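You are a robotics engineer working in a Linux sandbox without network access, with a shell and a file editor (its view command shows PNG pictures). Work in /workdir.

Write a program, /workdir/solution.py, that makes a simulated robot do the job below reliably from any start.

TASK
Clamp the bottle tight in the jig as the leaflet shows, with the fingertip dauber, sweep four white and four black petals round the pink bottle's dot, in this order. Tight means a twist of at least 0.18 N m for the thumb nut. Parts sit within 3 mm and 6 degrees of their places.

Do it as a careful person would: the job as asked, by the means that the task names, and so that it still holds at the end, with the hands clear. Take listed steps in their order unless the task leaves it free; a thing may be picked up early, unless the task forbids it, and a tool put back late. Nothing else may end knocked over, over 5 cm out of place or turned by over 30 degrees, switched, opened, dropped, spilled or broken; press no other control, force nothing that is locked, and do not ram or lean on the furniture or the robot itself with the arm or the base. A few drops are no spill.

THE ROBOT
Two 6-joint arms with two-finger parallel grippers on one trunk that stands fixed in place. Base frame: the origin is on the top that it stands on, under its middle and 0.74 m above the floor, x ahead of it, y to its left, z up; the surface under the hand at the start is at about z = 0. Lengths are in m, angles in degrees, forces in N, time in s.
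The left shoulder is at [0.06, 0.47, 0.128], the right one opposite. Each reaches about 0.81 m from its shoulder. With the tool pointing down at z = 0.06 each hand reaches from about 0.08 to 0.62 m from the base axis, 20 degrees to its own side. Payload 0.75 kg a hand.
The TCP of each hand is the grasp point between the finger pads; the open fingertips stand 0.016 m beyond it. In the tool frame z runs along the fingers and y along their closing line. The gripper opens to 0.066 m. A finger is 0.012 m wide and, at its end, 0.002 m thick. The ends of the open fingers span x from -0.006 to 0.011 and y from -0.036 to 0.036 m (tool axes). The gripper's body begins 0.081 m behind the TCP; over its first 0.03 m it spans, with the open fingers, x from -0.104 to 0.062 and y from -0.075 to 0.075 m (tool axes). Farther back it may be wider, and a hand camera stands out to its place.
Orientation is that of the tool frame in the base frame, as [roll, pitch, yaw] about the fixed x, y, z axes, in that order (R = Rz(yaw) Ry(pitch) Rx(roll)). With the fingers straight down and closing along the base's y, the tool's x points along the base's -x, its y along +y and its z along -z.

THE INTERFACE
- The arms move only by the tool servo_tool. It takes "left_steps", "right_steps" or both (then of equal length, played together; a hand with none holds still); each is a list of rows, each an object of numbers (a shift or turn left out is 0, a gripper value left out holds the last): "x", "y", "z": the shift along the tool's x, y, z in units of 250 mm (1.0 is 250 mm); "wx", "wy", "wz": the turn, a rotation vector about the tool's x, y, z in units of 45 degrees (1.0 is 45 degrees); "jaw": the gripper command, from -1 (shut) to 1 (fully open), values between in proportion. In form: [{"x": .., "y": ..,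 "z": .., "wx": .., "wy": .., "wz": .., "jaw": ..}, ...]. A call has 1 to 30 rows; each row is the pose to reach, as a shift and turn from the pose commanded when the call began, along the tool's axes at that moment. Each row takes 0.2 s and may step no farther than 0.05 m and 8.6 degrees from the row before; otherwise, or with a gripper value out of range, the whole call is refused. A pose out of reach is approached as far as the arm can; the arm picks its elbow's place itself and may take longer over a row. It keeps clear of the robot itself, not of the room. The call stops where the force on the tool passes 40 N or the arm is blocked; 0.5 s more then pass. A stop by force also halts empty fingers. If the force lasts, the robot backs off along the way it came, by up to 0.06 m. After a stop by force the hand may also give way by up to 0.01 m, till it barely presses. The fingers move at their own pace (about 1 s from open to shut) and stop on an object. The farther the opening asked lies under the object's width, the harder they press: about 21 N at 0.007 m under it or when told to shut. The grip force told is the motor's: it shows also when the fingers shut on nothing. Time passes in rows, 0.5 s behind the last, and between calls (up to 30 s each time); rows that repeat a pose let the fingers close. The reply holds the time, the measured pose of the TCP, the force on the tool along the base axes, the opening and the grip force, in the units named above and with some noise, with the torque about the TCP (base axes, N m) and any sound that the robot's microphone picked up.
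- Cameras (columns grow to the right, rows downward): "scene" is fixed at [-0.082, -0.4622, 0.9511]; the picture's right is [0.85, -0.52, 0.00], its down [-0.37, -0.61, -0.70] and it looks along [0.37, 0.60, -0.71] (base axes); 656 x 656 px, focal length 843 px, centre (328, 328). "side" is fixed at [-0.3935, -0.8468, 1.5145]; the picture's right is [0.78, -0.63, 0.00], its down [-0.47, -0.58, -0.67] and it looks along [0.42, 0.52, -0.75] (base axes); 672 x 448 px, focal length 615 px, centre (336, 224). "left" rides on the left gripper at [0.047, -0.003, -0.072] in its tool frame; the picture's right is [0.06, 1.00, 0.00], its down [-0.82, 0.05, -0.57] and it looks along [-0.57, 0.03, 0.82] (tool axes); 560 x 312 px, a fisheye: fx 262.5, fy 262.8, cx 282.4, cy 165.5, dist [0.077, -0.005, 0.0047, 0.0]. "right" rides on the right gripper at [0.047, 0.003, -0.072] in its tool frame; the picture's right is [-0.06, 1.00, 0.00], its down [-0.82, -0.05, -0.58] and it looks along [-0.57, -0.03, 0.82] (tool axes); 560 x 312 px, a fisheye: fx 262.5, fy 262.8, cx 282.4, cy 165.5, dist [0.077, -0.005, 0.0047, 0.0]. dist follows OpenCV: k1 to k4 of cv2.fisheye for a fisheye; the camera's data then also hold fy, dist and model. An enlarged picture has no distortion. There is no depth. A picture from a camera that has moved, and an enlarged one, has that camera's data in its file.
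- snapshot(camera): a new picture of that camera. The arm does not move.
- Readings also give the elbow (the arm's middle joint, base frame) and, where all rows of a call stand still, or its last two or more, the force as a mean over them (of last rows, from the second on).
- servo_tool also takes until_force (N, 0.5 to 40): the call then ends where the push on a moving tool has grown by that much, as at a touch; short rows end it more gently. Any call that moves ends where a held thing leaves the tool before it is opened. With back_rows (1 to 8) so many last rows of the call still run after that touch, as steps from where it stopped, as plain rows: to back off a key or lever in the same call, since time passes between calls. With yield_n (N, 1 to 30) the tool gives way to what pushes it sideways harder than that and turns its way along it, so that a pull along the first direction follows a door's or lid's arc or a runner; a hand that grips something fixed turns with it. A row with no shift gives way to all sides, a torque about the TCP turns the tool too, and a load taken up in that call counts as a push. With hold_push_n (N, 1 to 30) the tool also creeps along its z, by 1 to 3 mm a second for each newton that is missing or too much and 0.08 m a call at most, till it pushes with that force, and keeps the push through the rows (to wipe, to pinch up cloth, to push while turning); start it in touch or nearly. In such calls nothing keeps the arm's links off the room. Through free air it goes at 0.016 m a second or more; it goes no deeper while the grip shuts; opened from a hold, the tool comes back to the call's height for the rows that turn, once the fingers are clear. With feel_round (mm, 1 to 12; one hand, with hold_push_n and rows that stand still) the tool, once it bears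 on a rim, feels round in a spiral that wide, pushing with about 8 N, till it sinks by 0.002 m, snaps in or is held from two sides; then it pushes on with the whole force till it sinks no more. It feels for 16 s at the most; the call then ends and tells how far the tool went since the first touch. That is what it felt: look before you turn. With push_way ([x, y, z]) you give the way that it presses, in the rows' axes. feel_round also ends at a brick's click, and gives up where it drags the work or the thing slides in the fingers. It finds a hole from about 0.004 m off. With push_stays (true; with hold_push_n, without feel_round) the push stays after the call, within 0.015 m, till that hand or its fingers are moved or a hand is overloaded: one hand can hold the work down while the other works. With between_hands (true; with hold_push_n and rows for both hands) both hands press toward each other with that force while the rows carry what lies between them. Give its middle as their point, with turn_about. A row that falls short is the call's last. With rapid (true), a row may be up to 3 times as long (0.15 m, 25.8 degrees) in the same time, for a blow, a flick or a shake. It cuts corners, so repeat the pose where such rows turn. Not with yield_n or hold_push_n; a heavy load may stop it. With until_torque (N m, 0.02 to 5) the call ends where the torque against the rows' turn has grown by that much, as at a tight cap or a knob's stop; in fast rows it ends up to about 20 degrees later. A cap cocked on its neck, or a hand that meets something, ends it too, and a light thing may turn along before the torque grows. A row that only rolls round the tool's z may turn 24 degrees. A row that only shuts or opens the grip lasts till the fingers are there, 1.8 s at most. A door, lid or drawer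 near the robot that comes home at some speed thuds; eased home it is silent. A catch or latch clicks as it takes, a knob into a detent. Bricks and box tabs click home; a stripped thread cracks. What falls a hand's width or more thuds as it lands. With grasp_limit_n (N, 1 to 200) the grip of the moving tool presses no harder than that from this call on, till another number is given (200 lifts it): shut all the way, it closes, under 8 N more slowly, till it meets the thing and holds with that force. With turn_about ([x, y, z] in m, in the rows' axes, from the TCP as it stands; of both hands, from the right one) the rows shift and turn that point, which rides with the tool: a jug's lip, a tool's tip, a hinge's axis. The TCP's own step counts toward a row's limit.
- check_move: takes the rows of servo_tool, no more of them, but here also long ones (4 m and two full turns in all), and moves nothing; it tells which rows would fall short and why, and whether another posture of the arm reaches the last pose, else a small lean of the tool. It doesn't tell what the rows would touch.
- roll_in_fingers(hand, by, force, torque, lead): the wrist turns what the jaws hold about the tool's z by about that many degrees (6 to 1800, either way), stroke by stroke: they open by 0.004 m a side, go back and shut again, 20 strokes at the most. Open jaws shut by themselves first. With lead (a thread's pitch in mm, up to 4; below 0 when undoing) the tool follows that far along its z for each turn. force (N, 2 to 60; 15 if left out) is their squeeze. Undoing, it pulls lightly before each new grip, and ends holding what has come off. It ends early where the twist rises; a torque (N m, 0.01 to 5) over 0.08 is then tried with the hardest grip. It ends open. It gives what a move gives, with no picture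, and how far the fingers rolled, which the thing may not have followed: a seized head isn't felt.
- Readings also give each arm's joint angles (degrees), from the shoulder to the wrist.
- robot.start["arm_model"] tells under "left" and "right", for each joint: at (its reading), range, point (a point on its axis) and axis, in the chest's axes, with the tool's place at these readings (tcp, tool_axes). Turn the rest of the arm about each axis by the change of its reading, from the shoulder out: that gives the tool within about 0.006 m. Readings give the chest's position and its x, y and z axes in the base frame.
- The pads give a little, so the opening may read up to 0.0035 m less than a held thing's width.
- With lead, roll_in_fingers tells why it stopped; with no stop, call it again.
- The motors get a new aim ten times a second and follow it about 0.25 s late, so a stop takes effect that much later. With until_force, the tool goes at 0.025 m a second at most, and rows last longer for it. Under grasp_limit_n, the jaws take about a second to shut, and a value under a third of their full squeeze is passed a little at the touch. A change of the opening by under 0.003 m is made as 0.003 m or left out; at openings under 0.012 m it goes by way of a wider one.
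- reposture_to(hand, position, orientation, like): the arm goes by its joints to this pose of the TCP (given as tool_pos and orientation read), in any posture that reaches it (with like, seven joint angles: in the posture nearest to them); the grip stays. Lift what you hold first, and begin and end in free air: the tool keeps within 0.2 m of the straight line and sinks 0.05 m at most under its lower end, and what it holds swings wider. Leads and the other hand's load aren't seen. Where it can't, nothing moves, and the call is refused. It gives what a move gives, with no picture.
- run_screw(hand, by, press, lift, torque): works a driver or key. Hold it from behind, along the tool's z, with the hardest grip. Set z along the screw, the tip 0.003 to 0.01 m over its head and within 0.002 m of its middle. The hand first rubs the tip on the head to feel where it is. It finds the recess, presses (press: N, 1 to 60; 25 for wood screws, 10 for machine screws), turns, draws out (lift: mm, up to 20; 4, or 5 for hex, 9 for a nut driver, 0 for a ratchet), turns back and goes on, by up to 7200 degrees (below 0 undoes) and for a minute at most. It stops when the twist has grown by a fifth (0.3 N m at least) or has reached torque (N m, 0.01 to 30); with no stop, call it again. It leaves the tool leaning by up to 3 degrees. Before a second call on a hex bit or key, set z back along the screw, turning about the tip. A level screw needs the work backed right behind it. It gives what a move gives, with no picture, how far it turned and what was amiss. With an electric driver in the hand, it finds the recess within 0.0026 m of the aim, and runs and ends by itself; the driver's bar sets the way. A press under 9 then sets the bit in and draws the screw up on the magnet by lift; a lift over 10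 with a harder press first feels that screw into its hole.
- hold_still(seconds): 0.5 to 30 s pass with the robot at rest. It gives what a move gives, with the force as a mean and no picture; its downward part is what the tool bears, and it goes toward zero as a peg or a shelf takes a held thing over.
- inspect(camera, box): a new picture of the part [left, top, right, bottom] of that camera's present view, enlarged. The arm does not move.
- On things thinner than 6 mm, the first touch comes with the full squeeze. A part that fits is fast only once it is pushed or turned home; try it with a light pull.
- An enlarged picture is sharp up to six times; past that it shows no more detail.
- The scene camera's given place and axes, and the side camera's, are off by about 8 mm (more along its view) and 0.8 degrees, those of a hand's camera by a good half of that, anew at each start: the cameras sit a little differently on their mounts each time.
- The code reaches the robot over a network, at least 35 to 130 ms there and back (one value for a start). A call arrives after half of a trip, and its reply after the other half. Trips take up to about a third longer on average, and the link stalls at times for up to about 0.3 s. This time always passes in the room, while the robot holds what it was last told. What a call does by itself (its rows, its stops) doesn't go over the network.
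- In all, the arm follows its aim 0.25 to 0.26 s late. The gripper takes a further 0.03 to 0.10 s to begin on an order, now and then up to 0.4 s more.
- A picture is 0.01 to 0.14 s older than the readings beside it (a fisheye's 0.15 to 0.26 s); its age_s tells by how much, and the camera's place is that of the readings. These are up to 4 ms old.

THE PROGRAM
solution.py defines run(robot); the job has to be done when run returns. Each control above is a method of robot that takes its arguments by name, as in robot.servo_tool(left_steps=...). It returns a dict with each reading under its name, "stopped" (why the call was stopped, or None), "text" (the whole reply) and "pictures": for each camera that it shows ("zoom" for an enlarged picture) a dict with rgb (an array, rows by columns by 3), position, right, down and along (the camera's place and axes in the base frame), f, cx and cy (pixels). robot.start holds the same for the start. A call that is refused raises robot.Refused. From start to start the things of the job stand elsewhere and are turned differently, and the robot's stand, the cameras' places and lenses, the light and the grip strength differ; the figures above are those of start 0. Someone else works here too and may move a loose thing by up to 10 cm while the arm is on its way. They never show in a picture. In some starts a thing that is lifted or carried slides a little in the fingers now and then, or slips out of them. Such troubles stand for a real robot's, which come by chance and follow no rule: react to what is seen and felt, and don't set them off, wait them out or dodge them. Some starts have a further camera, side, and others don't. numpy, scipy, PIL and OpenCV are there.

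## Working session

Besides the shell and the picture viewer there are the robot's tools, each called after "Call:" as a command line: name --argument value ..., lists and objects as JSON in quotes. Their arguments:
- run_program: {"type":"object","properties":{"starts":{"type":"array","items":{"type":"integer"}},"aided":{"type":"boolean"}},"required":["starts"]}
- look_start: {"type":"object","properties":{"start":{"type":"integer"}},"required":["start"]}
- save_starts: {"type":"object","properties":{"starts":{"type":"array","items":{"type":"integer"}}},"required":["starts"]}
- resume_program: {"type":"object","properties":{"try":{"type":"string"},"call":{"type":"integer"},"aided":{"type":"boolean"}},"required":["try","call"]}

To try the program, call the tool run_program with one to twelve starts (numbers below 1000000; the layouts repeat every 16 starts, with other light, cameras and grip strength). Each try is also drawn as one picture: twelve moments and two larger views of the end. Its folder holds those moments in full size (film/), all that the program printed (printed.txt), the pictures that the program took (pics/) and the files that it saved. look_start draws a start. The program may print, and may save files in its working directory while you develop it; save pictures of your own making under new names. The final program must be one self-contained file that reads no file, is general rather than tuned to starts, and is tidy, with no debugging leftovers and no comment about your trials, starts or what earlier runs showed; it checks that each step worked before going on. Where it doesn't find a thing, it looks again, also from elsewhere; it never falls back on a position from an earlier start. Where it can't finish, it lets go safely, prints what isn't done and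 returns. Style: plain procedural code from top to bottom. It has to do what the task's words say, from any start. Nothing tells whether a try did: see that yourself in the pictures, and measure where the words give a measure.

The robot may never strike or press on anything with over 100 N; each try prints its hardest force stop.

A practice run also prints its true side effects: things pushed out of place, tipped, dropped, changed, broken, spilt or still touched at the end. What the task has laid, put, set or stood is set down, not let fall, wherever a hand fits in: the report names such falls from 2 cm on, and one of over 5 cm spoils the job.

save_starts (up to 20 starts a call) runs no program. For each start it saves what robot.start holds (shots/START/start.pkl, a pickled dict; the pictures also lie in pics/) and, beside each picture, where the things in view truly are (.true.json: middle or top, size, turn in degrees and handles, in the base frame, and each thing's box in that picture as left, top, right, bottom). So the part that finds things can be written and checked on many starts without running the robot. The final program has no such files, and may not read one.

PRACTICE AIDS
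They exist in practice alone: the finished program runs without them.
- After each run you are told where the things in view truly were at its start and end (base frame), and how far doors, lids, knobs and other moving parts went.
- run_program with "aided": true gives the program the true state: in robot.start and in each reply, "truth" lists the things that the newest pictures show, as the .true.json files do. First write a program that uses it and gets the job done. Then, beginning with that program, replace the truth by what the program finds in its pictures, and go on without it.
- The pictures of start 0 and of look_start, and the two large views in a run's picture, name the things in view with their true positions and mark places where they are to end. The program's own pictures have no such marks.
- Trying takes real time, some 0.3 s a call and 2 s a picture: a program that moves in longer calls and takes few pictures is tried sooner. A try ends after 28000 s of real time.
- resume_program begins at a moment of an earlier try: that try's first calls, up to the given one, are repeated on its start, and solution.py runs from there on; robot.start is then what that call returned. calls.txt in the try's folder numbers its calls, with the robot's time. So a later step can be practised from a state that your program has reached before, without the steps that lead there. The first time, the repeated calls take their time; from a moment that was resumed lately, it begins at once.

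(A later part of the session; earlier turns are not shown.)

```bash
cd /workdir; cat src/g_survey.py; grep -n "=====" runs/065_start54/log.txt
```

```text
# ---------------------------------------------------------------- surveying the table

# Places to look from: degrees inward from straight ahead of an arm's foot, distance from it, and the hand's lean.
NEAR_FAN = ((82, 0.27, 25), (62, 0.27, 25), (42, 0.27, 25), (22, 0.27, 25), (2, 0.27, 25))
FAR_FAN = ((5, 0.39, 10), (16, 0.4, -10), (28, 0.41, 10), (42, 0.41, -10), (52, 0.42, 10))


def blot(view, image, thing):
    """Clears the pixels of an image that a thing takes up in the view."""
    for body in thing["shape"]["solids"]:
        pixels = project(view, carry(inv(view["camera"]) @ thing["pose"], skin([body], 5)))
        cv2.fillConvexPoly(image, cv2.convexHull(pixels.round().astype(np.int32)), 0)


def with_tones(arm, view):
    """Adds to a hand camera's view where it truly was, what the hand hides, and its colours beside the wood's."""
    view["camera"], view["blockers"] = hand_pose(arm) @ arm["mount"], own_blockers(arm, hand_pose(arm))
    for blocker in view["blockers"]:
        blot(view, view["open"], blocker)
    tones = view["image"] @ np.float32([[1 / 3, 1, 0], [1 / 3, -1, 1], [1 / 3, 0, -1]])
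    warm = (view["open"] > 0) & (tones[..., 2] > 0) & (np.abs(tones[..., 1] + tones[..., 2] - 0.6) < 0.3)
    view["tones"] = tones - np.median(tones[warm], 0)
    return view


def of_colour(view, colour):
    """How surely, from 0 to 1, each pixel lies within a colour's ranges."""
    low, high = np.float32(colour).T
    return np.clip(0.5 + np.minimum(view["tones"] - low, high - view["tones"]) / np.float32([0.2, 0.06, 0.06]), 0, 1).min(-1)


def dark_spots(view):
    """How surely, from 0 to 1, each pixel is darker than what lies round it, which broad shadows on the wood are not."""
    return np.clip(cv2.morphologyEx(view["tones"][..., 0], cv2.MORPH_BLACKHAT, np.ones((71, 71))) / 0.15 - 1, 0, 1)


def look_round(arm, room, fan, aside=0.0):
    """Views of the table from a fan of high places; aside, in degrees, gives other places than the usual ones."""
    views, inward = [], -np.sign(arm["foot"][1])
    for bearing, radius, lean in fan:
        place = pose(arm["foot"] + arm["errors"][10:] * MM) @ turn("z", inward * (bearing + aside))
        travel(arm, room, place @ shift(radius, 0, 0.25) @ turn("z", -2 * inward * aside) @ turn("y", lean) @ DOWN)
        view = snapshot(arm)
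        sight_jig(arm, room, view)
        views.append(with_tones(arm, view))
        record("survey", arm, views[-1], jig=room["jig"]["pose"], foot=arm["foot"])
    return views


def find_walls(views):
    """The robot's trunk, and, from where the wood ends in something pale, the wall at the left and the cards at the back."""
    paper, wood = (share(views, [of_colour(view, colour) for view in views], level(0)) for colour in (PAPER, WOOD))
    votes = paper - 3 * (wood > 0.5)
    back, left = (np.cumsum(np.flip(votes, axis), axis) for axis in (1, 0))
    walled = left.max(0) > 20
    wall = np.median(MAP_Y[::-1, 0][left.argmax(0)][walled]) / MM if walled.sum() > 30 else 900.0
    solids = [block((-600, 1000), (wall - margin, 1000), (z, 1000)) for margin, z in ((0, -10), (47, 250))]
    solids.append(solid([(x, y, z) for x, z in ((70, -10), (70, 90), (0, 400), (-300, -10), (-300, 400)) for y in (-70, 70)]))
    ys = MAP_Y[:, 0] / MM
    feet = np.where((back.max(1) > 5) & (ys < wall - 10), MAP_X[0, ::-1][back.argmax(1)], MAP_X.max()) / MM
    feet, first = grey_opening(median_filter(feet, 9), 61), 0
    for k in range(8, len(feet)):
        if k == len(feet) - 1 or (k - first >= 8 and np.ptp(feet[first:k + 1]) > 7):
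            foot = feet[first:k].min() - 2
            solids.append(solid([(x, y, z) for x, z in ((foot, 0), (foot + 65, 280), (1000, 0), (1000, 280))
                                 for y in (ys[first] - 3, ys[k] + 3)]))
            first = k
    return [placed(shape([], solids), np.eye(4))]


def refine(views, thing, blockers):
    """Fits a standing thing's edges in each view that shows it, and takes their middle. Returns how many views agree."""
    poses = []
    for view in views:
        camera, hiding = view["camera"], view["blockers"] + blockers
        seen = placed(thing["shape"], thing["pose"], (7, 7, 0), (1, 1, 5))
        facing_eye = ~hidden(camera[:3, 3], carry(seen["pose"], outline(seen, camera[:3, 3])[:, :3]), [seen])
        if len(visible_edges(view, camera, seen, hiding)) > 0.7 * facing_eye.sum():
            if locate(view, camera, [seen], hiding)["match"] > 0.75:
                poses.append(to_vector(inv(thing["pose"]) @ seen["pose"]))
    if not poses:
        return 0
    middle = np.median(poses, 0)
    thing["pose"] = thing["pose"] @ from_vector(middle * [1, 1, 0, 0, 0, 1])
    return (np.linalg.norm((poses - middle)[:, :3], axis=1) < 4 * MM).sum()


def covers(thing, points, margin):
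    """Which points lie over a thing, within a margin."""
    corners = carry(thing["pose"], np.concatenate([body["corners"] for body in thing["shape"]["solids"]]))
    sides = ConvexHull(corners[:, :2]).equations
    return (points[..., :2] @ sides[:, :2].T + sides[:, 2]).max(-1) < margin


def find_rack(arm, room, views):
    rack = placed(rack_shape(), find_flat(views, rack_shape(), open_table(arm, room)))
    return [rack] if refine(views, rack, []) else []


def open_table(arm, room, with_jig=False):
    """The cells of the map that are ahead of the robot, within an arm's reach and not behind a wall."""
    cells = level(0.001)
    away = np.linalg.norm(cells - arm["foot"] - arm["errors"][10:] * MM, axis=-1)
    free = (MAP_X > 0) & (away > 0.115) & (away < 0.6)
    free &= with_jig | ~covers(room["jig"], cells, 0.004)
    for body in room["walls"][0]["shape"]["solids"]:
        free &= (cells @ body["planes"][:, :3].T + body["planes"][:, 3]).max(-1) > 0
    return free


def on_floor(room, T):
    """A pose over the table, raised where the rack or the jig's plate lies under it."""
    floors = [(rack, RACK_FLOOR) for rack in room["racks"]] + [(room["jig"], PLATE)]
    return shift(z=sum(height * MM for thing, height in floors if covers(thing, T[:3, 3], 0))) @ T


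def find_posture(views, part, spot, coloured, blockers):
    """The merit and the pose of a part near a spot: its present one, or a posture whose edges and colour suit the views better.

    coloured tells, for many poses, how much of the part lies on its colour.
    """
    views = [view for view in views if shown_at(view, view["open"], spot[None, None, :3, 3])[1].all()]
    maps = {slack: [edge_maps(view, min(slack, 3)) for view in views] for slack in (5, 3, 2, 1)}
    sort = part["kind"]
    size = np.linalg.norm(np.ptp(sort["skin"], axis=0)) / MM

    def edges_at(T):
        return [visible_edges(view, view["camera"], placed(sort["shape"], T), view["blockers"] + blockers) for view in views]

    def merit(tries, slack, edges):
        agreeing = sum(len(seen) * (agreement(view, strengths, inv(view["camera"]) @ tries, seen[::1 + len(seen) // 60]) - 0.45)
                       for view, strengths, seen in zip(views, maps[slack], edges) if len(seen))
        return 0.15 + agreeing / usual_count + 0.5 * coloured(tries)

    usual_count = sum(map(len, edges_at(spot))) + 1
    results = [(merit(part["pose"][None], 1, edges_at(part["pose"]))[0], part["pose"])]
    for rank, posture in enumerate(sort["postures"]):
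        rise, tilt = (size / 25, size / 12) if rank else (0, 0)
        seeds = np.array([climb(spot @ turn("z", yaw), np.diag(spread(np.array([size / 6, size / 6, rise]), np.array([0, 0, 17])) ** 2),
                                lambda tries, _: coloured(tries @ posture), 120) for yaw in range(0, 360, 45)])
        colours = coloured(seeds @ posture)
        for T in seeds[colours > colours.max() - 0.08]:
            edges = edges_at(T @ posture)
            T = climb(T, np.diag(spread(np.array([4, 4, rise]), np.array([tilt, tilt, 10])) ** 2),
                      lambda tries, slack: merit(tries @ posture, slack, edges), 240) @ posture
            results.append((merit(T[None], 1, edges_at(T))[0], T))
    return max(results, key=lambda result: result[0])


def find_parts(arm, room, views, sort, count, any_posture, with_jig):
    """Up to so many parts of a sort: the places where the views agree on its colour and on its edges."""
    images = [of_colour(view, sort["colour"]) * (dark_spots(view) if sort is REST else 1) for view in views]
    points = sort["skin"][np.random.default_rng(0).permutation(len(sort["skin"]))[:70]]
    size, table, found = np.linalg.norm(points[:, :2], axis=1).max(), open_table(arm, room, with_jig), []
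    heights = [sort["postures"][0][2, 3] + np.percentile(points[:, 2], 70)] + [0.012] * any_posture + [0.03] * with_jig
    for (view, image), part in product(zip(views, images), room["parts"]):
        if part["kind"] is sort:
            blot(view, image, part)

    def coloured(tries, _=None, points=points):
        return share(views, images, points @ tries[:, :3, :3].transpose(0, 2, 1) + tries[:, None, :3, 3]).mean(1)

    while len(found) < count + 6 and sum(score > 0.75 for score, _ in found) < count:
        evidence = table * np.max([cv2.GaussianBlur(layer, (0, 0), 1.5) - cv2.GaussianBlur(layer, (0, 0), size / CELL + 3)
                                   for layer in (share(views, images, level(z)) for z in heights)], 0)
        cell = np.unravel_index(evidence.argmax(), evidence.shape)
        if evidence[cell] < 0.15:
            break
        spot = shift(MAP_X[cell], MAP_Y[cell])
        T = climb(spot @ sort["postures"][0], np.diag([size / 2, size / 2, 0, 0, 0, 2]) ** 2, coloured, 700)
        part = {**placed(sort["shape"], on_floor(room, T)), "kind": sort}
        agreeing = refine(views, part, room["parts"]) if coloured(part["pose"][None])[0] > 0.3 else 0
        score = coloured(part["pose"][None])[0] + (0.1 * min(agreeing, 3) if agreeing else -0.18)
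        if any_posture:
            score, T = find_posture(views, part, on_floor(room, spot), coloured, room["parts"])
            boss_up = sort is NUT and T[2, 2] > 0.9 and coloured(T[None], points=ring(0, 0, 17, 5.8)[:, :3])[0] < 0.4
            part["pose"] = T @ shift(z=17 * MM) @ turn("y", 180) if boss_up else T
        found.append((score, part))
        debug("   ", sort["name"], where(room, part["pose"]), "peak %.2f score %.2f" % (evidence[cell], score))
        table &= ~covers(part, level(0), 0.005) & (np.hypot(MAP_X - MAP_X[cell], MAP_Y - MAP_Y[cell]) > 0.015)
        for view, image in zip(views, images) if score > 0.4 else ():
            blot(view, image, part)
    return [part for score, part in sorted(found, key=lambda entry: -entry[0])[:count] if score > 0.5]


def find_paints(views, middle, reach):
    """The palette's big white and big black blob of paint within reach of a place, or None."""
    x, y = np.meshgrid(*[np.arange(-reach, reach, MM) + centre for centre in middle[:2]])
    cells, peaks = np.stack([x, y, np.full_like(x, 12 * MM)], -1), []
    for colour, radius in ((WHITE, 9.5), (BLACK, 7)):
        seen = share(views, [of_colour(view, colour) for view in views], cells)
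        round_spot = cv2.GaussianBlur(seen, (0, 0), 0.6 * radius) - cv2.GaussianBlur(seen, (0, 0), 1.2 * radius)
        tops = (round_spot == cv2.dilate(round_spot, np.ones((11, 11)))) & (round_spot > 0.12)
        peaks.append(list(zip(round_spot[tops], cells[tops])))
    pairs = [(white * black, {"white": a, "black": b}) for (white, a), (black, b) in product(*peaks)
             if 0.044 < np.linalg.norm(a - b) < 0.058 and white * black > 0.07]
    debug("    paints", [(round(float(v), 3), p["white"][:2] / MM, p["black"][:2] / MM) for v, p in sorted(pairs, key=lambda pair: -pair[0])[:3]])
    return max(pairs, key=lambda pair: pair[0])[1] if pairs else None


def find_loose(arm, room, fan, needed, views=(), upset=False):
    """Finds anew the needed parts that are not in the jig; where some are missing, looks from other places too.

    After an upset, parts may have fallen over, also on the jig's plate. Returns the views.
    """
    kept = [part for part in room["parts"] if part is arm["load"] or not any(part["kind"] is sort for sort, _ in needed)
            or (covers(room["jig"], part["pose"][:3, 3], 0) and not has_fallen(part))]
    views = list(views)
    for aside in (0, 10):
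        if aside or not views:
            views += look_round(arm, room, fan, aside)
        room["parts"], missing = list(kept), 0
        for sort, count in needed:
            count -= sum(part["kind"] is sort for part in kept)
            any_posture = upset and bool(sort["holds"])
            found = find_parts(arm, room, views, sort, count, any_posture, any_posture and aside > 0) if count else []
            room["parts"] += found
            missing += count - len(found)
        if not missing:
            break
    return views


def loose(room, sort):
    """The parts of a sort that are not yet fitted."""
    parts = [part for part in room["parts"] if part["kind"] is sort and not part.get("fitted")]
    if not parts:
        raise Failed("the %s is not found" % sort["name"])
    return parts


def forget(room, part):
    room["parts"] = [other for other in room["parts"] if other is not part]
2:===== 1 calibrate_on_jig attempt 0 call 1 t 0.0
12:===== 2 look_round  attempt 0 call 24 t 55.2
18:===== 3 go_home attempt 0 call 35 t 75.2
19:===== 4 calibrate_on_jig attempt 0 call 36 t 80.2
29:===== 5 look_round  attempt 0 call 62 t 141.9
40:===== 6 find_loose    attempt 0 call 82 t 169.8
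89:===== 7 fit_part saddle (0, -105, 6.0) 12 attempt 0 call 103 t 229.7
122:===== 8 fit_part saddle (0, -15, 6.0) 12 attempt 0 call 152 t 312.7
159:===== 9 fit_part end stop (0, -154, 6.0) 12 attempt 0 call 206 t 385.5
246:===== 10 fit_part end stop (0, -154, 6.0) 12 attempt 1 call 521 t 721.8
301:===== 11 fit_part end stop (0, 154, 6.0) 12 attempt 0 call 688 t 916.0
338:===== 12 fit_part neck rest (0, 90, 18.0) 105 attempt 0 call 737 t 972.5
372:===== 13 fit_bottle attempt 0 call 819 t 1070.2
416:===== 14 fit_bottle attempt 1 call 863 t 1159.5
460:===== 15 fit_bottle attempt 2 call 907 t 1281.0
504:===== 16 fit_bottle attempt 3 call 950 t 1398.5
548:===== 17 fit_bottle attempt 4 call 993 t 1515.0
592:===== 18 fit_bottle attempt 5 call 1036 t 1632.6
595:===== END call 1039 t 1668.1
```

View /workdir/runs/065_start54/film.png

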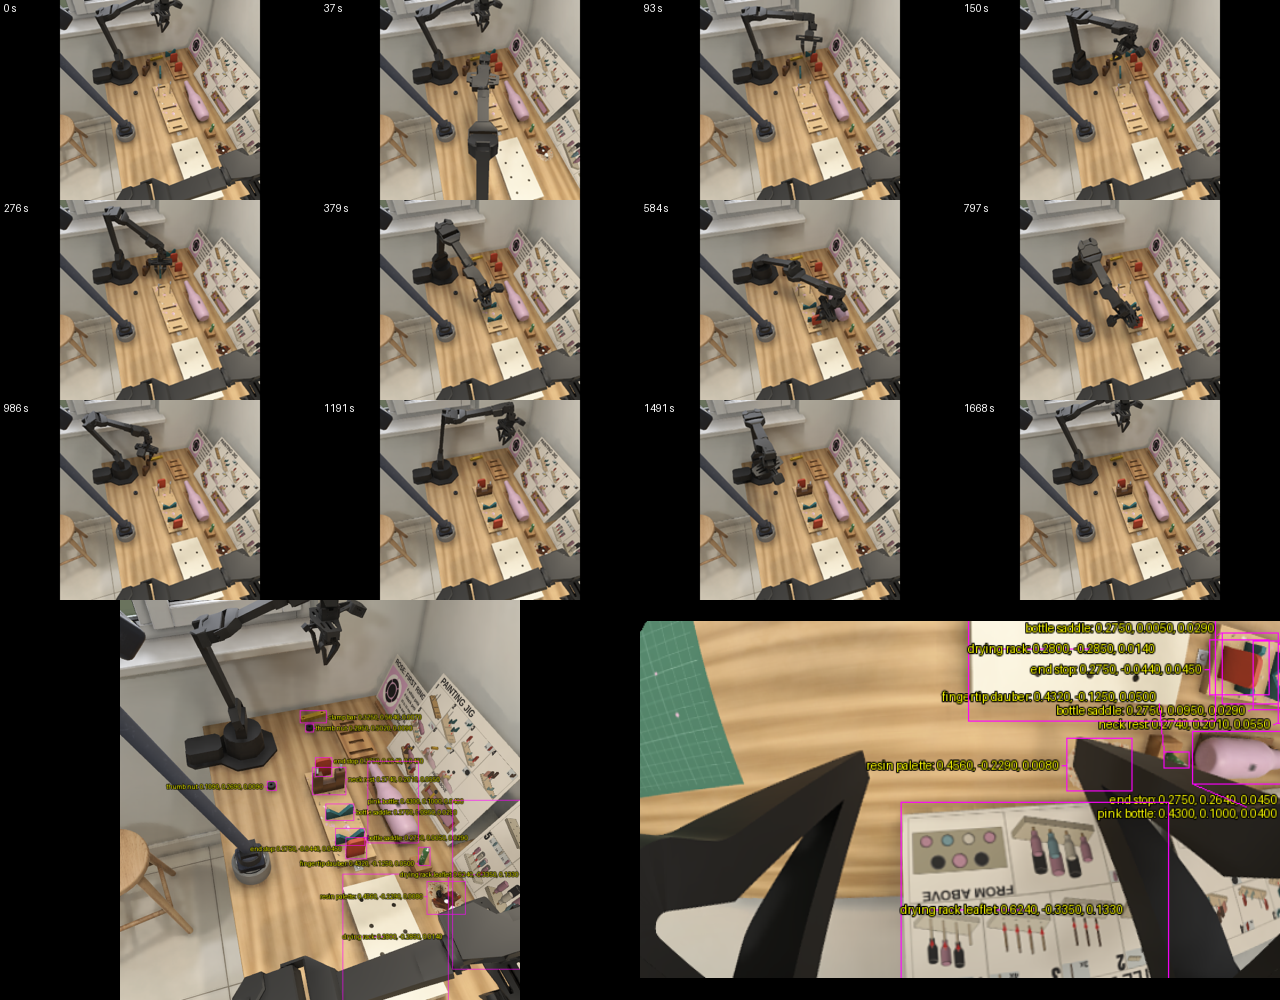

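```bash
cd /workdir; sed -n 19,88p runs/065_start54/log.txt | cut -c1-220; echo ...; sed -n 159,300p runs/065_start54/log.txt | cut -c1-200; sed -n 372,416p runs/065_start54/log.txt | grep bottle
```

```text
===== 4 calibrate_on_jig attempt 0 call 36 t 80.2
154 jig views
jig match 0.96 of 797 [-21.49   6.55   3.35   0.33  -2.35  -3.29]
jig match 0.95 of 694 [ 0.62 -1.8   1.49 -0.02 -0.26  0.35]
jig match 0.99 of 627 [-1.39  0.65  0.34  0.08  0.09  0.14]
jig match 0.96 of 719 [ 0.69  1.32  1.67  0.17 -0.    0.29]
jig match 0.92 of 703 [-1.04  0.88 -0.6   0.48 -0.1  -0.09]
jig match 0.97 of 576 [-1.5   0.43 -0.03  0.33  0.03  0.  ]
jig match 0.95 of 524 [-0.79  0.26  0.38  0.03 -0.21 -0.2 ]
errors [ -0.67   0.5   -1.23   2.15   0.83   2.53  -0.03   0.27  -0.55  -0.28  -2.27 -17.58   0.63]
===== 5 look_round  attempt 0 call 62 t 141.9
jig match 0.88 of 369 [-0.55  1.2   0.45  0.1  -0.13  0.  ]
jig match 0.89 of 641 [-0.02 -0.09 -0.18  0.06 -0.14 -0.13]
jig match 0.97 of 440 [-0.51 -0.11 -0.15  0.04 -0.11 -0.08]
jig match 0.96 of 185 [-1.09 -0.57 -0.78  0.11  0.05 -0.04]
jig match 0.97 of 579 [-0.2  -0.3  -0.33  0.18 -0.03  0.05]
jig match 0.96 of 357 [ 0.16 -0.46  0.04  0.04 -0.09 -0.  ]
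jig match 0.81 of 319 [-0.41  0.11 -0.82  0.25 -0.19  0.04]
jig match 0.91 of 555 [-1.34 -0.05 -0.28  0.22  0.14  0.05]
jig match 1.00 of 42 [ 0.06 -0.17 -0.09  0.14  0.1   0.09]
jig match 1.00 of 84 [-0.2  -0.32 -0.26  0.28 -0.04  0.13]
===== 6 find_loose    attempt 0 call 82 t 169.8
    bottle [ 451.08  428.5    40.     -0.     -0.   -164.46] peak 0.83 score 0.25
    bottle [446.1  414.26  40.    -0.     0.   155.75] peak 0.76 score 0.26
    bottle [446.48 413.33  40.    -0.     0.   154.52] peak 0.73 score 0.26
    bottle [ 453.43  428.65   40.     -0.     -0.   -168.63] peak 0.71 score 0.25
    bottle [444.78 409.43  40.    -0.     0.   151.99] peak 0.64 score 0.25
    bottle [ 431.03  530.37   40.     -0.     -0.   -136.88] peak 0.64 score 0.24
    bottle [ 454.06  426.15   40.      0.     -0.   -169.81] peak 0.63 score 0.25
    end stop [ 156.18  274.97    4.      0.     -0.   -179.9 ] peak 0.71 score 1.12
    end stop [ 156.29  375.6     4.      0.     -0.   -179.75] peak 0.69 score 1.16
    saddle [160.39 464.34  -0.    -0.    -0.    10.15] peak 0.81 score 1.13
    saddle [  30.36  286.1    -0.     -0.     -0.   -105.04] peak 0.77 score 0.99
    clamp bar [  49.46  454.48   -0.      0.     -0.   -172.26] peak 0.84 score 1.13
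    neck rest [-52.53 340.41  -0.    -0.     0.    54.91] peak 0.77 score 1.07
    thumb nut [ 20.04 391.74  -0.    -0.     0.   136.  ] peak 0.70 score 0.78
    thumb nut [-166.82  159.22   -0.     -0.     -0.   -119.71] peak 0.60 score 0.73
    thumb nut [328.68 526.49  -0.    -0.     0.    38.59] peak 0.25 score 0.00
    thumb nut [ -63.39 -196.81   -0.     -0.     -0.   -104.92] peak 0.22 score -0.02
    thumb nut [ 120.85 -111.33   -0.     -0.     -0.    -83.82] peak 0.18 score -0.08
    thumb nut [ -62.79 -196.25   -0.     -0.     -0.   -103.11] peak 0.16 score -0.02
    thumb nut [  3.28 521.88  -0.    -0.     0.   163.98] peak 0.16 score -0.07
way with 1 vias; gaps [20.   17.32 19.16]
jig match 0.87 of 206 [-0.61  0.94  0.15  0.08  0.03 -0.04]
way with 0 vias; gaps [18.22 20.  ]
jig match 0.80 of 559 [-0.73 -0.15 -0.38 -0.04 -0.03 -0.12]
jig match 0.97 of 502 [ 0.85 -0.69  0.59 -0.18 -0.27 -0.09]
jig match 0.96 of 416 [ 0.63  0.77  0.19  0.1  -0.2  -0.03]
jig match 0.99 of 735 [-0.41  0.64 -0.31  0.24  0.03  0.11]
jig match 0.97 of 568 [-0.44  0.21  0.11  0.03  0.03  0.02]
jig match 0.94 of 307 [-0.02  0.17 -0.67  0.14 -0.07  0.01]
jig match 0.90 of 511 [-0.19  0.39 -1.08  0.09 -0.25  0.08]
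jig match 0.00 of 0 [ 0.  0.  0.  0.  0. -0.]
jig match 0.00 of 0 [ 0. -0. -0.  0. -0. -0.]
    bottle [ 443.84  459.94   40.     -0.     -0.   -152.35] peak 0.84 score 0.27
    bottle [358.91 402.74  40.    -0.     0.    26.34] peak 0.78 score 0.24
    bottle [ 443.27  459.29   40.     -0.     -0.   -151.63] peak 0.74 score 0.27
    bottle [ 444.08  459.62   40.     -0.     -0.   -152.41] peak 0.74 score 0.27
    bottle [ 442.88  458.57   40.     -0.     -0.   -151.59] peak 0.71 score 0.27
    bottle [159.28 -31.13  40.    -0.    -0.   -35.38] peak 0.63 score 0.08
    bottle [ 428.42  529.97   40.     -0.     -0.   -136.93] peak 0.56 score 0.27
    end stop [ 155.95  275.58    4.      0.     -0.   -179.82] peak 0.72 score 1.14
    end stop [ 155.97  376.91    4.      0.     -0.   -179.66] peak 0.69 score 1.18
    saddle [160.34 464.63  -0.    -0.     0.    10.08] peak 0.83 score 1.14
    saddle [  30.35  285.76   -0.     -0.     -0.   -105.05] peak 0.79 score 1.00
    clamp bar [  49.54  454.49   -0.     -0.     -0.   -172.16] peak 0.86 score 1.16
    neck rest [-52.25 340.54  -0.    -0.     0.    54.91] peak 0.77 score 1.12
    thumb nut [  19.95  391.75   -0.     -0.     -0.   -133.61] peak 0.75 score 0.76
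    thumb nut [-166.58  159.17   -0.     -0.     -0.   -120.77] peak 0.60 score 0.72
    thumb nut [328.53 526.18  -0.    -0.     0.    39.32] peak 0.17 score -0.06
...
===== 9 fit_part end stop (0, -154, 6.0) 12 attempt 0 call 206 t 385.5
grasp [ 155.97  376.91 -179.66] 0.7 0 (0, 0, 0)
grasp [ 155.95  275.58 -179.82] 0.8 0 (0, 0, 0)
way with 1 vias; gaps [20. 20. 20.]
end stop match 0.89 of 143 [ 1.84  2.    2.01  0.32 -0.03  0.42]
   [k024]
end stop match 1.00 of 116 [ 0.09 -0.26 -1.51 -0.08 -0.21 -0.68]
   [k025]
settled [-0.84 -0.16 -0.07  0.12  0.53  0.19]
closed 10.8 31.9
load match 0.97 of 120 [-0.91 -0.3  -0.62 -0.87  0.49  0.19]
   [k026]
load match 0.98 of 139 [-0.65  0.06  0.33  0.55 -4.68 -0.13]
   [k027]
fetched 0.6289573075880733 [ 0.08 -0.01 -1.  ] [-4.37  0.28 56.82]
way with 2 vias; gaps [ 7.97 20.   20.   20.  ]
load match 1.00 of 139 [-0.08 -0.02  0.12  0.08  0.24 -0.08]
   [k028]
jig match 0.99 of 229 [ 0.31  0.52 -0.1   0.14 -0.35  0.15]
   [k029]
load match 1.00 of 140 [ 0.63 -0.45 -0.47  0.83  0.67  0.38]
   [k030]
jig match 0.98 of 177 [ 0.31  0.2  -0.04 -0.12 -0.05 -0.06]
   [k031]
eased [ 0.36  1.3  12.84  0.27  0.09 -0.01] [  4.4 -10.1  12.2]
felt [ 7.28  1.89  6.13  2.07  0.2  -0.25] [ 0.38 -1.86  6.54] stopped in row 5 (left hand): it sank and bears again, or is held from two sides; the commanded pose is now the measured one
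eased [ 0.89  1.7   7.55  0.68  0.17 -0.33] [ 3.7 -9.3 12.9]
load match 0.94 of 88 [ 0.88 -0.26 -1.42 -0.61 -8.99 -0.17]
   [k032]
jig match 0.99 of 153 [-0.26 -0.33 -0.03  0.17 -0.03  0.05]
   [k033]
seen [-5.04  2.02 10.24  0.25  9.19 -0.25]
load match 0.98 of 99 [-0.95  0.1   0.42  0.22 -1.84  0.01]
   [k034]
jig match 0.98 of 177 [ 0.1  -0.11 -0.08 -0.02 -0.04  0.  ]
   [k035]
load match 0.98 of 101 [ 0.21 -0.02 -0.08  0.15  0.74  0.03]
   [k036]
jig match 0.99 of 153 [-0.41  0.33 -0.04 -0.01  0.02 -0.1 ]
   [k037]
eased [-0.81 -0.69 14.8  -0.04  0.19  0.11] [  8.8 -15.4   8.4]
felt [-8.42  1.22 10.26  0.44  1.06  1.56] [ 0.68 -1.81  5.82] None
eased [-8.44  1.11 10.15  0.45  1.07  1.36] [  4.6 -13.3  10.3]
load match 0.96 of 83 [ 1.13 -0.04 -1.07 -0.19 -4.08 -0.08]
   [k038]
jig match 0.99 of 144 [-0.14 -0.3  -0.18  0.07  0.05 -0.07]
   [k039]
seen [-10.57   1.3   12.06   0.24   5.09   1.48]
load match 0.96 of 85 [-0.4   0.33  0.19  0.65 -0.69  0.05]
   [k040]
jig match 0.99 of 174 [ 0.11  0.11  0.09 -0.14  0.01  0.07]
   [k041]
load match 0.98 of 85 [-0.14  0.06  0.08 -0.11 -0.06  0.  ]
   [k042]
jig match 1.00 of 150 [-0.48  0.11 -1.45 -0.13 -0.19 -0.16]
   [k043]
eased [ 4.82  0.76  8.01 -0.72 -0.47 -0.84] [-5.4  6.1  8.1]
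felt [ 3.95  0.39  7.36 -0.69 -0.16 -1.32] [-4.37  4.08  3.62] None
eased [ 3.73  0.62  7.45 -0.71 -0.16 -1.06] [-6.   4.   9.6]
      located 0.87 of 82
      located 0.91 of 79
load match 0.87 of 82 [ 1.86 -0.27  0.35 -0.45 -4.92 -0.6 ]
   [k044]
jig match 0.97 of 136 [ 0.12 -0.37  1.2   0.18  0.12  0.23]
   [k045]
seen [ 2.85  1.02  7.1  -1.01  4.65 -0.87]
load match 0.88 of 82 [-0.37  0.03 -0.06 -0.09 -0.92 -0.14]
   [k046]
jig match 0.99 of 143 [ 0.21 -0.03 -0.28  0.16 -0.05 -0.06]
   [k047]
      located 0.85 of 82
      located 0.96 of 141
load match 0.96 of 141 [ -3.79  -0.77   0.38   2.35 -11.27   1.63]
   [k048]
jig match 0.98 of 177 [-0.12  0.29  0.68 -0.16 -0.05 -0.03]
   [k049]
eased [ -0.53 -18.16  15.16   1.29   4.62   0.1 ] [ 1.3 -3.1  4.8]
felt [ -7.67 -25.14  13.47   1.34   4.9    0.38] [ 1.28 -1.03  6.53] None
eased [ -8.01 -23.06  12.97   1.31   4.33   0.31] [-0.9  3.7  8.5]
load match 0.95 of 125 [ 0.51 -0.87 -0.9   0.26  3.7   0.42]
   [k050]
jig match 0.98 of 164 [-0.   -0.1  -0.13 -0.07 -0.01 -0.08]
   [k051]
seen [ -5.45 -21.82  13.64   1.64   0.63   0.26]
Trouble: the end stop does not go into its place
load match 0.99 of 127 [-0.09  0.39 -0.05 -0.27 -0.57  0.07]
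   [k052]
===== 10 fit_part end stop (0, -154, 6.0) 12 attempt 1 call 521 t 721.8
fetched 0.89267432095275 [ 0.54  0.05 -0.84] [-22.72  -3.82  46.62]
way with 2 vias; gaps [ 4.86 20.   12.85 20.  ]
load match 0.94 of 127 [ 0.08 -0.08  0.01  0.05  0.15 -0.02]
   [k053]
jig match 0.99 of 117 [-0.59 -0.28 -0.49  0.16  0.02 -0.02]
   [k054]
load match 0.94 of 126 [ 0.07 -0.05  0.07  0.06  0.26  0.07]
   [k055]
jig match 0.93 of 120 [ 0.08  0.45 -0.02  0.    0.15 -0.04]
   [k056]
eased [ 0.93 -0.51 13.9  -0.19 -0.16  0.37] [-0.9  4.2  8.1]
felt [ 0.54 -0.15 13.09 -0.08 -0.16  1.22] [-0.33  0.69  6.17] None
eased [ 0.54  0.04 13.13  0.19 -0.16 -0.35] [  1.5 -10.3   8.5]
load match 0.92 of 126 [ 0.42 -0.07 -0.6   0.16 -0.02 -0.09]
   [k057]
jig match 0.97 of 111 [-0.27  0.03  0.16  0.06  0.11  0.04]
   [k058]
seen [ 0.51  0.22 13.59  0.35 -0.24 -0.19]
load match 0.93 of 123 [ 0.05 -0.38 -0.02  0.07  0.4   0.14]
   [k059]
jig match 0.96 of 127 [-0.1  -0.1  -0.01  0.03  0.02  0.03]
   [k060]
load match 0.89 of 123 [0.06 0.08 0.02 0.01 0.11 0.01]
   [k061]
jig match 1.00 of 111 [-0.17  0.14 -0.24 -0.13  0.04  0.03]
   [k062]
eased [ 0.47 -0.31 13.65 -0.03 -0.1   0.04] [-1.2 -2.5  8.7]
felt [ 0.34 -2.01 13.05 -0.88 -0.09 -0.17] [-0.5   0.93  6.21] None
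eased [-0.82  0.62 13.16  0.22 -0.01  0.  ] [-2.   4.1  9.4]
load match 0.89 of 123 [ 0.35 -0.02 -0.55  0.07  0.75 -0.04]
   [k063]
jig match 0.94 of 125 [ 0.04 -0.15  0.38  0.13  0.01 -0.04]
   [k064]
seen [-0.07  0.92 13.44  0.35 -0.76  0.21]
load match 0.90 of 124 [-0.17  0.16 -0.06 -0.1  -0.44 -0.13]
   [k065]
jig match 0.94 of 131 [ 0.06 -0.2  -0.23 -0.02  0.   -0.04]
   [k066]
load match 0.90 of 124 [ 0.27  0.01  0.06 -0.01  0.62  0.07]
   [k067]
jig match 0.98 of 121 [-0.5   0.48  0.18 -0.05 -0.06  0.02]
   [k068]
eased [ 0.17 -0.02 13.54 -0.16  0.04  0.38] [-0.3 -0.4 11.5]
felt [-0.77  3.37  1.55 -0.1   0.3  -0.68] [ 0.53 -0.37  5.77] stopped in row 5 (left hand): it sank and bears again, or is held from two sides; the commanded pose is now the measured one
eased [ 0.29  1.32  0.76  0.57 -0.01 -0.69] [-8.1 21.9  9.6]
load match 0.95 of 137 [-0.24  1.82 -0.52 -0.03 -0.54 -0.73]
   [k069]
jig match 0.99 of 117 [ 0.69 -0.44 -0.39  0.03  0.09 -0.01]
   [k070]
seen [-0.15 -0.31  1.88  0.19  0.48 -0.09]
jig match 0.99 of 305 [-1.1   0.36  0.41  0.04 -0.1   0.08]
end stop match 0.90 of 121 [-0.27  0.4   1.74  0.44  0.34 -0.52]
   [k071]
SEATED end stop [-0.27  0.4   1.74  0.44  0.34 -0.52]
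===== 13 fit_bottle attempt 0 call 819 t 1070.2
Trouble: the bottle is not found
    bottle [ 384.67  497.46   40.     -0.     -0.   -130.74] peak 0.83 score 0.26
    bottle [339.94 400.5   40.    -0.     0.    63.65] peak 0.71 score 0.25
    bottle [ 432.99  536.44   40.     -0.     -0.   -139.22] peak 0.64 score 0.28
    bottle [191.5  -14.8   40.    -0.    -0.   -54.84] peak 0.64 score 0.06
    bottle [160.31 -29.38  40.    -0.    -0.   -35.82] peak 0.59 score 0.06
    bottle [314.17 -89.48  40.    -0.     0.    74.47] peak 0.51 score 0.05
    bottle [190.06 -11.1   40.    -0.    -0.   -54.13] peak 0.48 score 0.06
    bottle [ 443.83  546.56   40.     -0.     -0.   -135.53] peak 0.85 score 0.24
    bottle [370.53 483.99  40.    -0.     0.    36.81] peak 0.81 score 0.26
    bottle [ 437.29  535.87   40.     -0.     -0.   -142.23] peak 0.76 score 0.28
    bottle [189.61 -20.42  40.    -0.    -0.   -54.59] peak 0.60 score 0.08
    bottle [372.03 485.61  40.    -0.     0.    37.06] peak 0.53 score 0.26
    bottle [256.22 -91.72  40.    -0.     0.   147.68] peak 0.52 score 0.08
    bottle [157.13 -30.27  40.    -0.    -0.   -32.86] peak 0.52 score 0.07
===== 14 fit_bottle attempt 1 call 863 t 1159.5
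```

```bash
cd /workdir; cat src/b_shapes.py | sed -n 1,400p | grep -n "colour\|^[A-Z_]* = \|def " | cut -c1-200; cat dev.py | head -60
```

```text
4:def stroke(a, b, pitch=2.0):
13:def polygon(corners, pitch=2.0):
17:def rectangle(y, width, depth, z, pitch=2.0):
21:def ring(x, y, z, radius, count=24):
26:def plate_edges(profile, thickness, smooth=()):
33:def solid(points, grow=-0.25):
40:def block(xs, ys, zs, grow=-0.25):
44:def slab(profile, thickness):
48:def turned(origin, axis, profile, grow=-0.4):
56:def lathe(origin, axis, profile, pitch=2.0):
64:def shape(edges, solids, lathes=(), tint=None):
68:def skin(solids, pitch):
84:RACK_FLOOR = 4.0                     # the height at which parts stand in their rack
88:STUDS = ((36, 90), (-36, 90))
89:SLOTS = ((-105, 81), (-15, 81), (-154, 51), (154, 51))
90:BOTTLE_PROFILE = ((-145, 22), (-142, 28), (-137, 31.3), (-130, 33.4), (-120, 35.1), (-100, 35.8), (-15, 35.8),
95:def jig_shape():
103:def saddle_shape():
110:def stop_shape():
117:def rest_shape():
124:def bar_shape():
130:def nut_shape():
138:def bottle_shape():
145:def rack_shape():
151:def dauber_shape():
159:def handle_shape():
165:def holder_shape():
171:def kind(name, shape_of_part, colour, grips=(), height=0.0, falls=(), holds=()):
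174:    colour gives the ranges of its lightness, redness and yellowness, as logarithms and beside the table's wood.
183:    return {"name": name, "shape": shape_of_part, "skin": points, "colour": colour, "grips": grips, "holds": holds,
187:def has_fallen(part):
192:ANY = (-9, 9)
195:SADDLE = kind("saddle", saddle_shape(), (ANY, (-9, -0.3), (-9, -0.13)), ((24, 25, 0, 12), (32, 33, 0, 12), (-24, 25, 0, 12)),
197:STOP = kind("end stop", stop_shape(), (ANY, (0.32, 9), ANY), ((4, 42, 0, 12), (4, 60, 0, 12)),
199:REST = kind("neck rest", rest_shape(), ((-9, -0.25), (-0.08, 0.22), (-0.24, 0.12)),
202:BOTTLE = kind("bottle", bottle_shape(), ((-0.4, 9), (-0.13, 0.1), (-9, -0.29)), height=40)
203:BAR = kind("clamp bar", bar_shape(), (ANY, (-0.2, 0.2), (0.22, 9)), [(x, z, 0, 20) for x in (10, -10) for z in (5, 8)],
205:NUT = kind("thumb nut", nut_shape(), ((-9, -0.2), (-0.27, -0.07), (-0.4, -0.14)), ((1, 6, 0, 28),),
207:HANDLE = kind("dauber", handle_shape(), (ANY, (-9, -0.22), (-0.08, 9)), height=4)
208:DAUBER = kind("dauber", dauber_shape(), HANDLE["colour"], height=4)
209:HOLDER = kind("dauber's block", holder_shape(), WOOD)
import glob
for f in sorted(glob.glob('/workdir/src/[a-y]_*.py')): exec(compile(open(f).read(),f,'exec'))
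exec(open('/workdir/dev_hooks.py').read())
from PIL import Image
def readpose(r,h): return pose(r[h+'_tool_pos'],Rotation.from_euler('xyz',r[h+'_orientation'],degrees=True).as_matrix())
def tile(ims,out,cols):
    h=max(i.shape[0] for i in ims);w=max(i.shape[1] for i in ims)
    M=np.zeros((h*((len(ims)+cols-1)//cols),w*cols,3),np.uint8)
    for k,i in enumerate(ims): M[(k//cols)*h:(k//cols)*h+i.shape[0],(k%cols)*w:(k%cols)*w+i.shape[1]]=i
    Image.fromarray(M).save(out)
class Fake:
    def __init__(s,n): s.start=pickle.load(open(f'/workdir/shots/{n}/start.pkl','rb'))
    def snapshot(s,camera): return s.start
```

```bash
cd /workdir; cat src/g_find.py; sed -n 1,80p src/c_vision.py
```

```text
# ---------------------------------------------------------------- finding the jig and calibrating on it

CELL = 0.003
MAP_X, MAP_Y = np.meshgrid(np.arange(-0.1, 0.8, CELL), np.arange(-0.8, 0.8, CELL))


def shown_at(view, image, points):
    """An image's values where these points of the room lie in its view, and which of them it shows."""
    points = carry(inv(view["camera"]), points)
    pixels = project(view, points)
    return sample(image, pixels), in_frame(view, pixels) & (unit(points)[..., 2] > 0.4) & (sample(view["open"], pixels) > 0)


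def level(z):
    return np.stack([MAP_X, MAP_Y, np.full_like(MAP_X, z)], -1)


def share(views, images, points):
    """The mean of the images' values at points, over the views that show them; a lone view counts less."""
    values, shown = map(np.array, zip(*[shown_at(view, image, points) for view, image in zip(views, images)]))
    return (values * shown).sum(0) / (shown.sum(0) + 0.3)


def find_flat(views, shape_of_thing, allowed=True):
    """The pose on the table at which the long edges of a flat thing's top suit the pictures best."""
    heights, counts = np.unique(shape_of_thing["edges"][:, 2], return_counts=True)
    edges = shape_of_thing["edges"][shape_of_thing["edges"][:, 2] == heights[counts.argmax()]][::4]
    laid_out = [shown_at(view, view["image"], level(edges[0, 2])) for view in views]
    maps = sum(edge_maps({"image": image}, 1) * shown for image, shown in laid_out) / (sum(shown for _, shown in laid_out) + 0.3)
    border = int(np.linalg.norm(edges[:, :2], axis=1).max() / CELL) + 2
    maps = np.pad(np.float32(maps * allowed), ((0, 0), (border, border), (border, border)))
    rows, columns = MAP_X.shape
    results = []
    for yaw in range(0, 360, 2):
        R = turn("z", yaw)[:3, :3]
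        cells, along = np.round(edges[:, :3] @ R.T / CELL).astype(int) + border, edges[:, 3:] @ R.T
        bins = np.round(np.arctan2(-along[:, 0], along[:, 1]) * 8 / np.pi).astype(int) % 8
        merit = sum(maps[k, v:v + rows, u:u + columns] for k, (u, v, _) in zip(bins, cells))
        best = np.unravel_index(merit.argmax(), merit.shape)
        results.append((merit[best], shift(MAP_X[best], MAP_Y[best]) @ turn("z", yaw)))
    return max(results, key=lambda result: result[0])[1]


def find_jig(robot):
    """The jig as one of the fixed cameras shows it."""
    for camera in [name for name in ("scene", "side") if name in robot.start["pictures"]] * 2:
        view = prepare(robot.snapshot(camera=camera)["pictures"][camera])
        jig = placed(jig_shape(), find_flat([view], jig_shape()), (30, 30, 0), (0, 0, 3))
        fit([view], view["told"], [jig], doubt=np.diag(spread(8, 0.8) ** 2))
        debug("jig by", camera, jig["match"], jig["pose"][:3, 3] / MM, heading(jig["pose"]))
        if jig["match"] > 0.55:
            return placed(jig["shape"], jig["pose"])
    raise Failed("the jig was not found")


def jig_views(arm, room):
    """Joint angles at which the hand is above the jig and sees many of its edges, each with their number."""
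    jig, lens, rng, views = room["jig"], prepare(arm["robot"].start["pictures"][arm["side"]]), np.random.default_rng(0), []
    for _ in range(250):
        point = carry(jig["pose"], [0, rng.uniform(-0.15, 0.15), 0.018])
        bearing = np.arctan2(*(point - arm["foot"])[1::-1]) / DEG
        tool = aimed(arm, point, rng.uniform(0.24, 0.36), bearing + rng.uniform(-120, 120), rng.uniform(-25, 25))
        tool = pose(tool[:3, 3]) @ turn("z", bearing) @ turn("y", rng.uniform(-15, 10)) @ turn("z", -bearing) @ pose(R=tool[:3, :3])
        above = carry(inv(jig["pose"]), tool[:3, 3])
        angles = angles_for(arm, tool) if abs(above[0]) < 0.11 and above[2] > 0.18 else None
        if angles is not None and angles[1] > -12:
            count = len(visible_edges(lens, tool @ arm["mount"], jig, own_blockers(arm, tool)))
            if count > 330:
                views.append((angles, count))
    return views


def calibrate_on_jig(arm, room):
    """Looks at the jig from many postures, each as unlike the earlier ones as can be."""
    views, visited = jig_views(arm, room), []
    debug(len(views), "jig views")
    while views and len(visited) < 14 and len(arm["sightings"]) < 7:
        if arm["sightings"]:
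            merits = [min(np.linalg.norm((angles - other) * [1, 1, 1, 1, 1, 0.4]) for other in visited)
                      for angles, _ in views]
        else:
            merits = [count for _, count in views]
        angles, _ = views.pop(int(np.argmax(merits)))
        for station in find_way(arm, room, angles):
            swing(arm, station)
        if not visited:
            find_mount(arm)
        visited.append(angles)
        view = snapshot(arm)
        sight_jig(arm, room, view, wide_search=True)
        record("calib", arm, view)
    debug("errors", arm["errors"])
    if len(arm["sightings"]) < 4:
        raise Failed("the %s camera does not make out the jig" % arm["side"])

# ---------------------------------------------------------------- pictures and edge fitting

def prepare(picture):
    """A picture's lens data, with a smoothed copy in which edges count by their contrast."""
    view = dict(picture)
    view["image"] = cv2.GaussianBlur(np.log(picture["rgb"].astype(np.float32) + 20), (0, 0), 0.7)
    view["told"] = pose(picture["position"],
                        Rotation.from_matrix(np.c_[picture["right"], picture["down"], picture["along"]]).as_matrix())
    view["camera"], view["open"] = view["told"], np.ones(picture["rgb"].shape[:2], np.uint8)
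    return view


def project(view, points):
    """Pixels of points given in the camera's frame."""
    x, y, z = points[..., 0], points[..., 1], points[..., 2]
    if view.get("model") == "fisheye":
        r = np.maximum(np.hypot(x, y), 1e-9)
        angle = np.minimum(np.arctan2(r, z), 1.5)
        scale = angle * np.polyval(np.r_[view["dist"][::-1], 1], angle ** 2) / r
    else:
        scale = 1 / np.maximum(z, 1e-3)
    return np.stack([view["cx"] + view["f"] * x * scale, view["cy"] + view.get("fy", view["f"]) * y * scale], -1)


def in_frame(view, pixels, margin=3):
    rows, columns = view["rgb"].shape[:2]
    return ((pixels >= margin) & (pixels <= [columns - 1 - margin, rows - 1 - margin])).all(-1)


def sample(image, pixels):
    flat = pixels.reshape(len(pixels), -1, 2).astype(np.float32)
    values = cv2.remap(image, flat, None, cv2.INTER_LINEAR, borderMode=cv2.BORDER_REPLICATE)
    return values.reshape(pixels.shape[:-1] + image.shape[2:])


def hidden(eye, points, things):
    """Which points lie behind a solid of these things, seen from the eye."""
    covered = np.zeros(len(points), bool)
    for thing in things:
        back = inv(thing["pose"])
        start, ends = carry(back, eye), carry(back, points)
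        for body in thing["shape"]["solids"]:
            planes = body["planes"]
            gap = planes[:, :3] @ start + planes[:, 3]
            rate = (ends - start) @ planes[:, :3].T
            crossing = -gap / np.where(np.abs(rate) < 1e-12, 1e-12, rate)
            enter = np.where(rate < 0, crossing, 0).max(1)
            leave = np.where(rate >= 0, crossing, 1).min(1)
            covered |= enter < leave
    return covered


def outline(thing, eye):
    """Points and directions, in the thing's frame, of its edges and of its round parts' contours."""
    eye = carry(inv(thing["pose"]), eye)
    rows = [thing["shape"]["edges"]]
    for origin, axis, s, r, slope in thing["shape"]["lathes"]:
        along = (eye - origin) @ axis
        across = eye - origin - along * axis
        toward, aside = unit(across), np.cross(axis, unit(across))
        cosine = (r + slope * (along - s)) / max(np.linalg.norm(across), 1e-6)
        seen = np.abs(cosine) < 0.95
        for side in (1, -1):
            out = np.outer(cosine[seen], toward) + side * np.outer(np.sqrt(1 - cosine[seen] ** 2), aside)
            points = origin + np.outer(s[seen], axis) + r[seen, None] * out
            rows.append(np.c_[points, unit(np.cross(out - np.outer(slope[seen], axis), eye - points))])
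    return np.concatenate(rows)


def traces(view, relative, edges):
    """Pixels and unit normals of edge points; relative is their thing's pose in the camera's frame."""
    points = carry(relative, edges[:, :3])
    pixels = project(view, points)
    along = project(view, points + 1e-4 * edges[:, 3:] @ relative[:3, :3].T) - pixels
    return pixels, unit(along[:, ::-1] * [1, -1])


def visible_edges(view, camera, thing, blockers):
    edges = outline(thing, camera[:3, 3])
```

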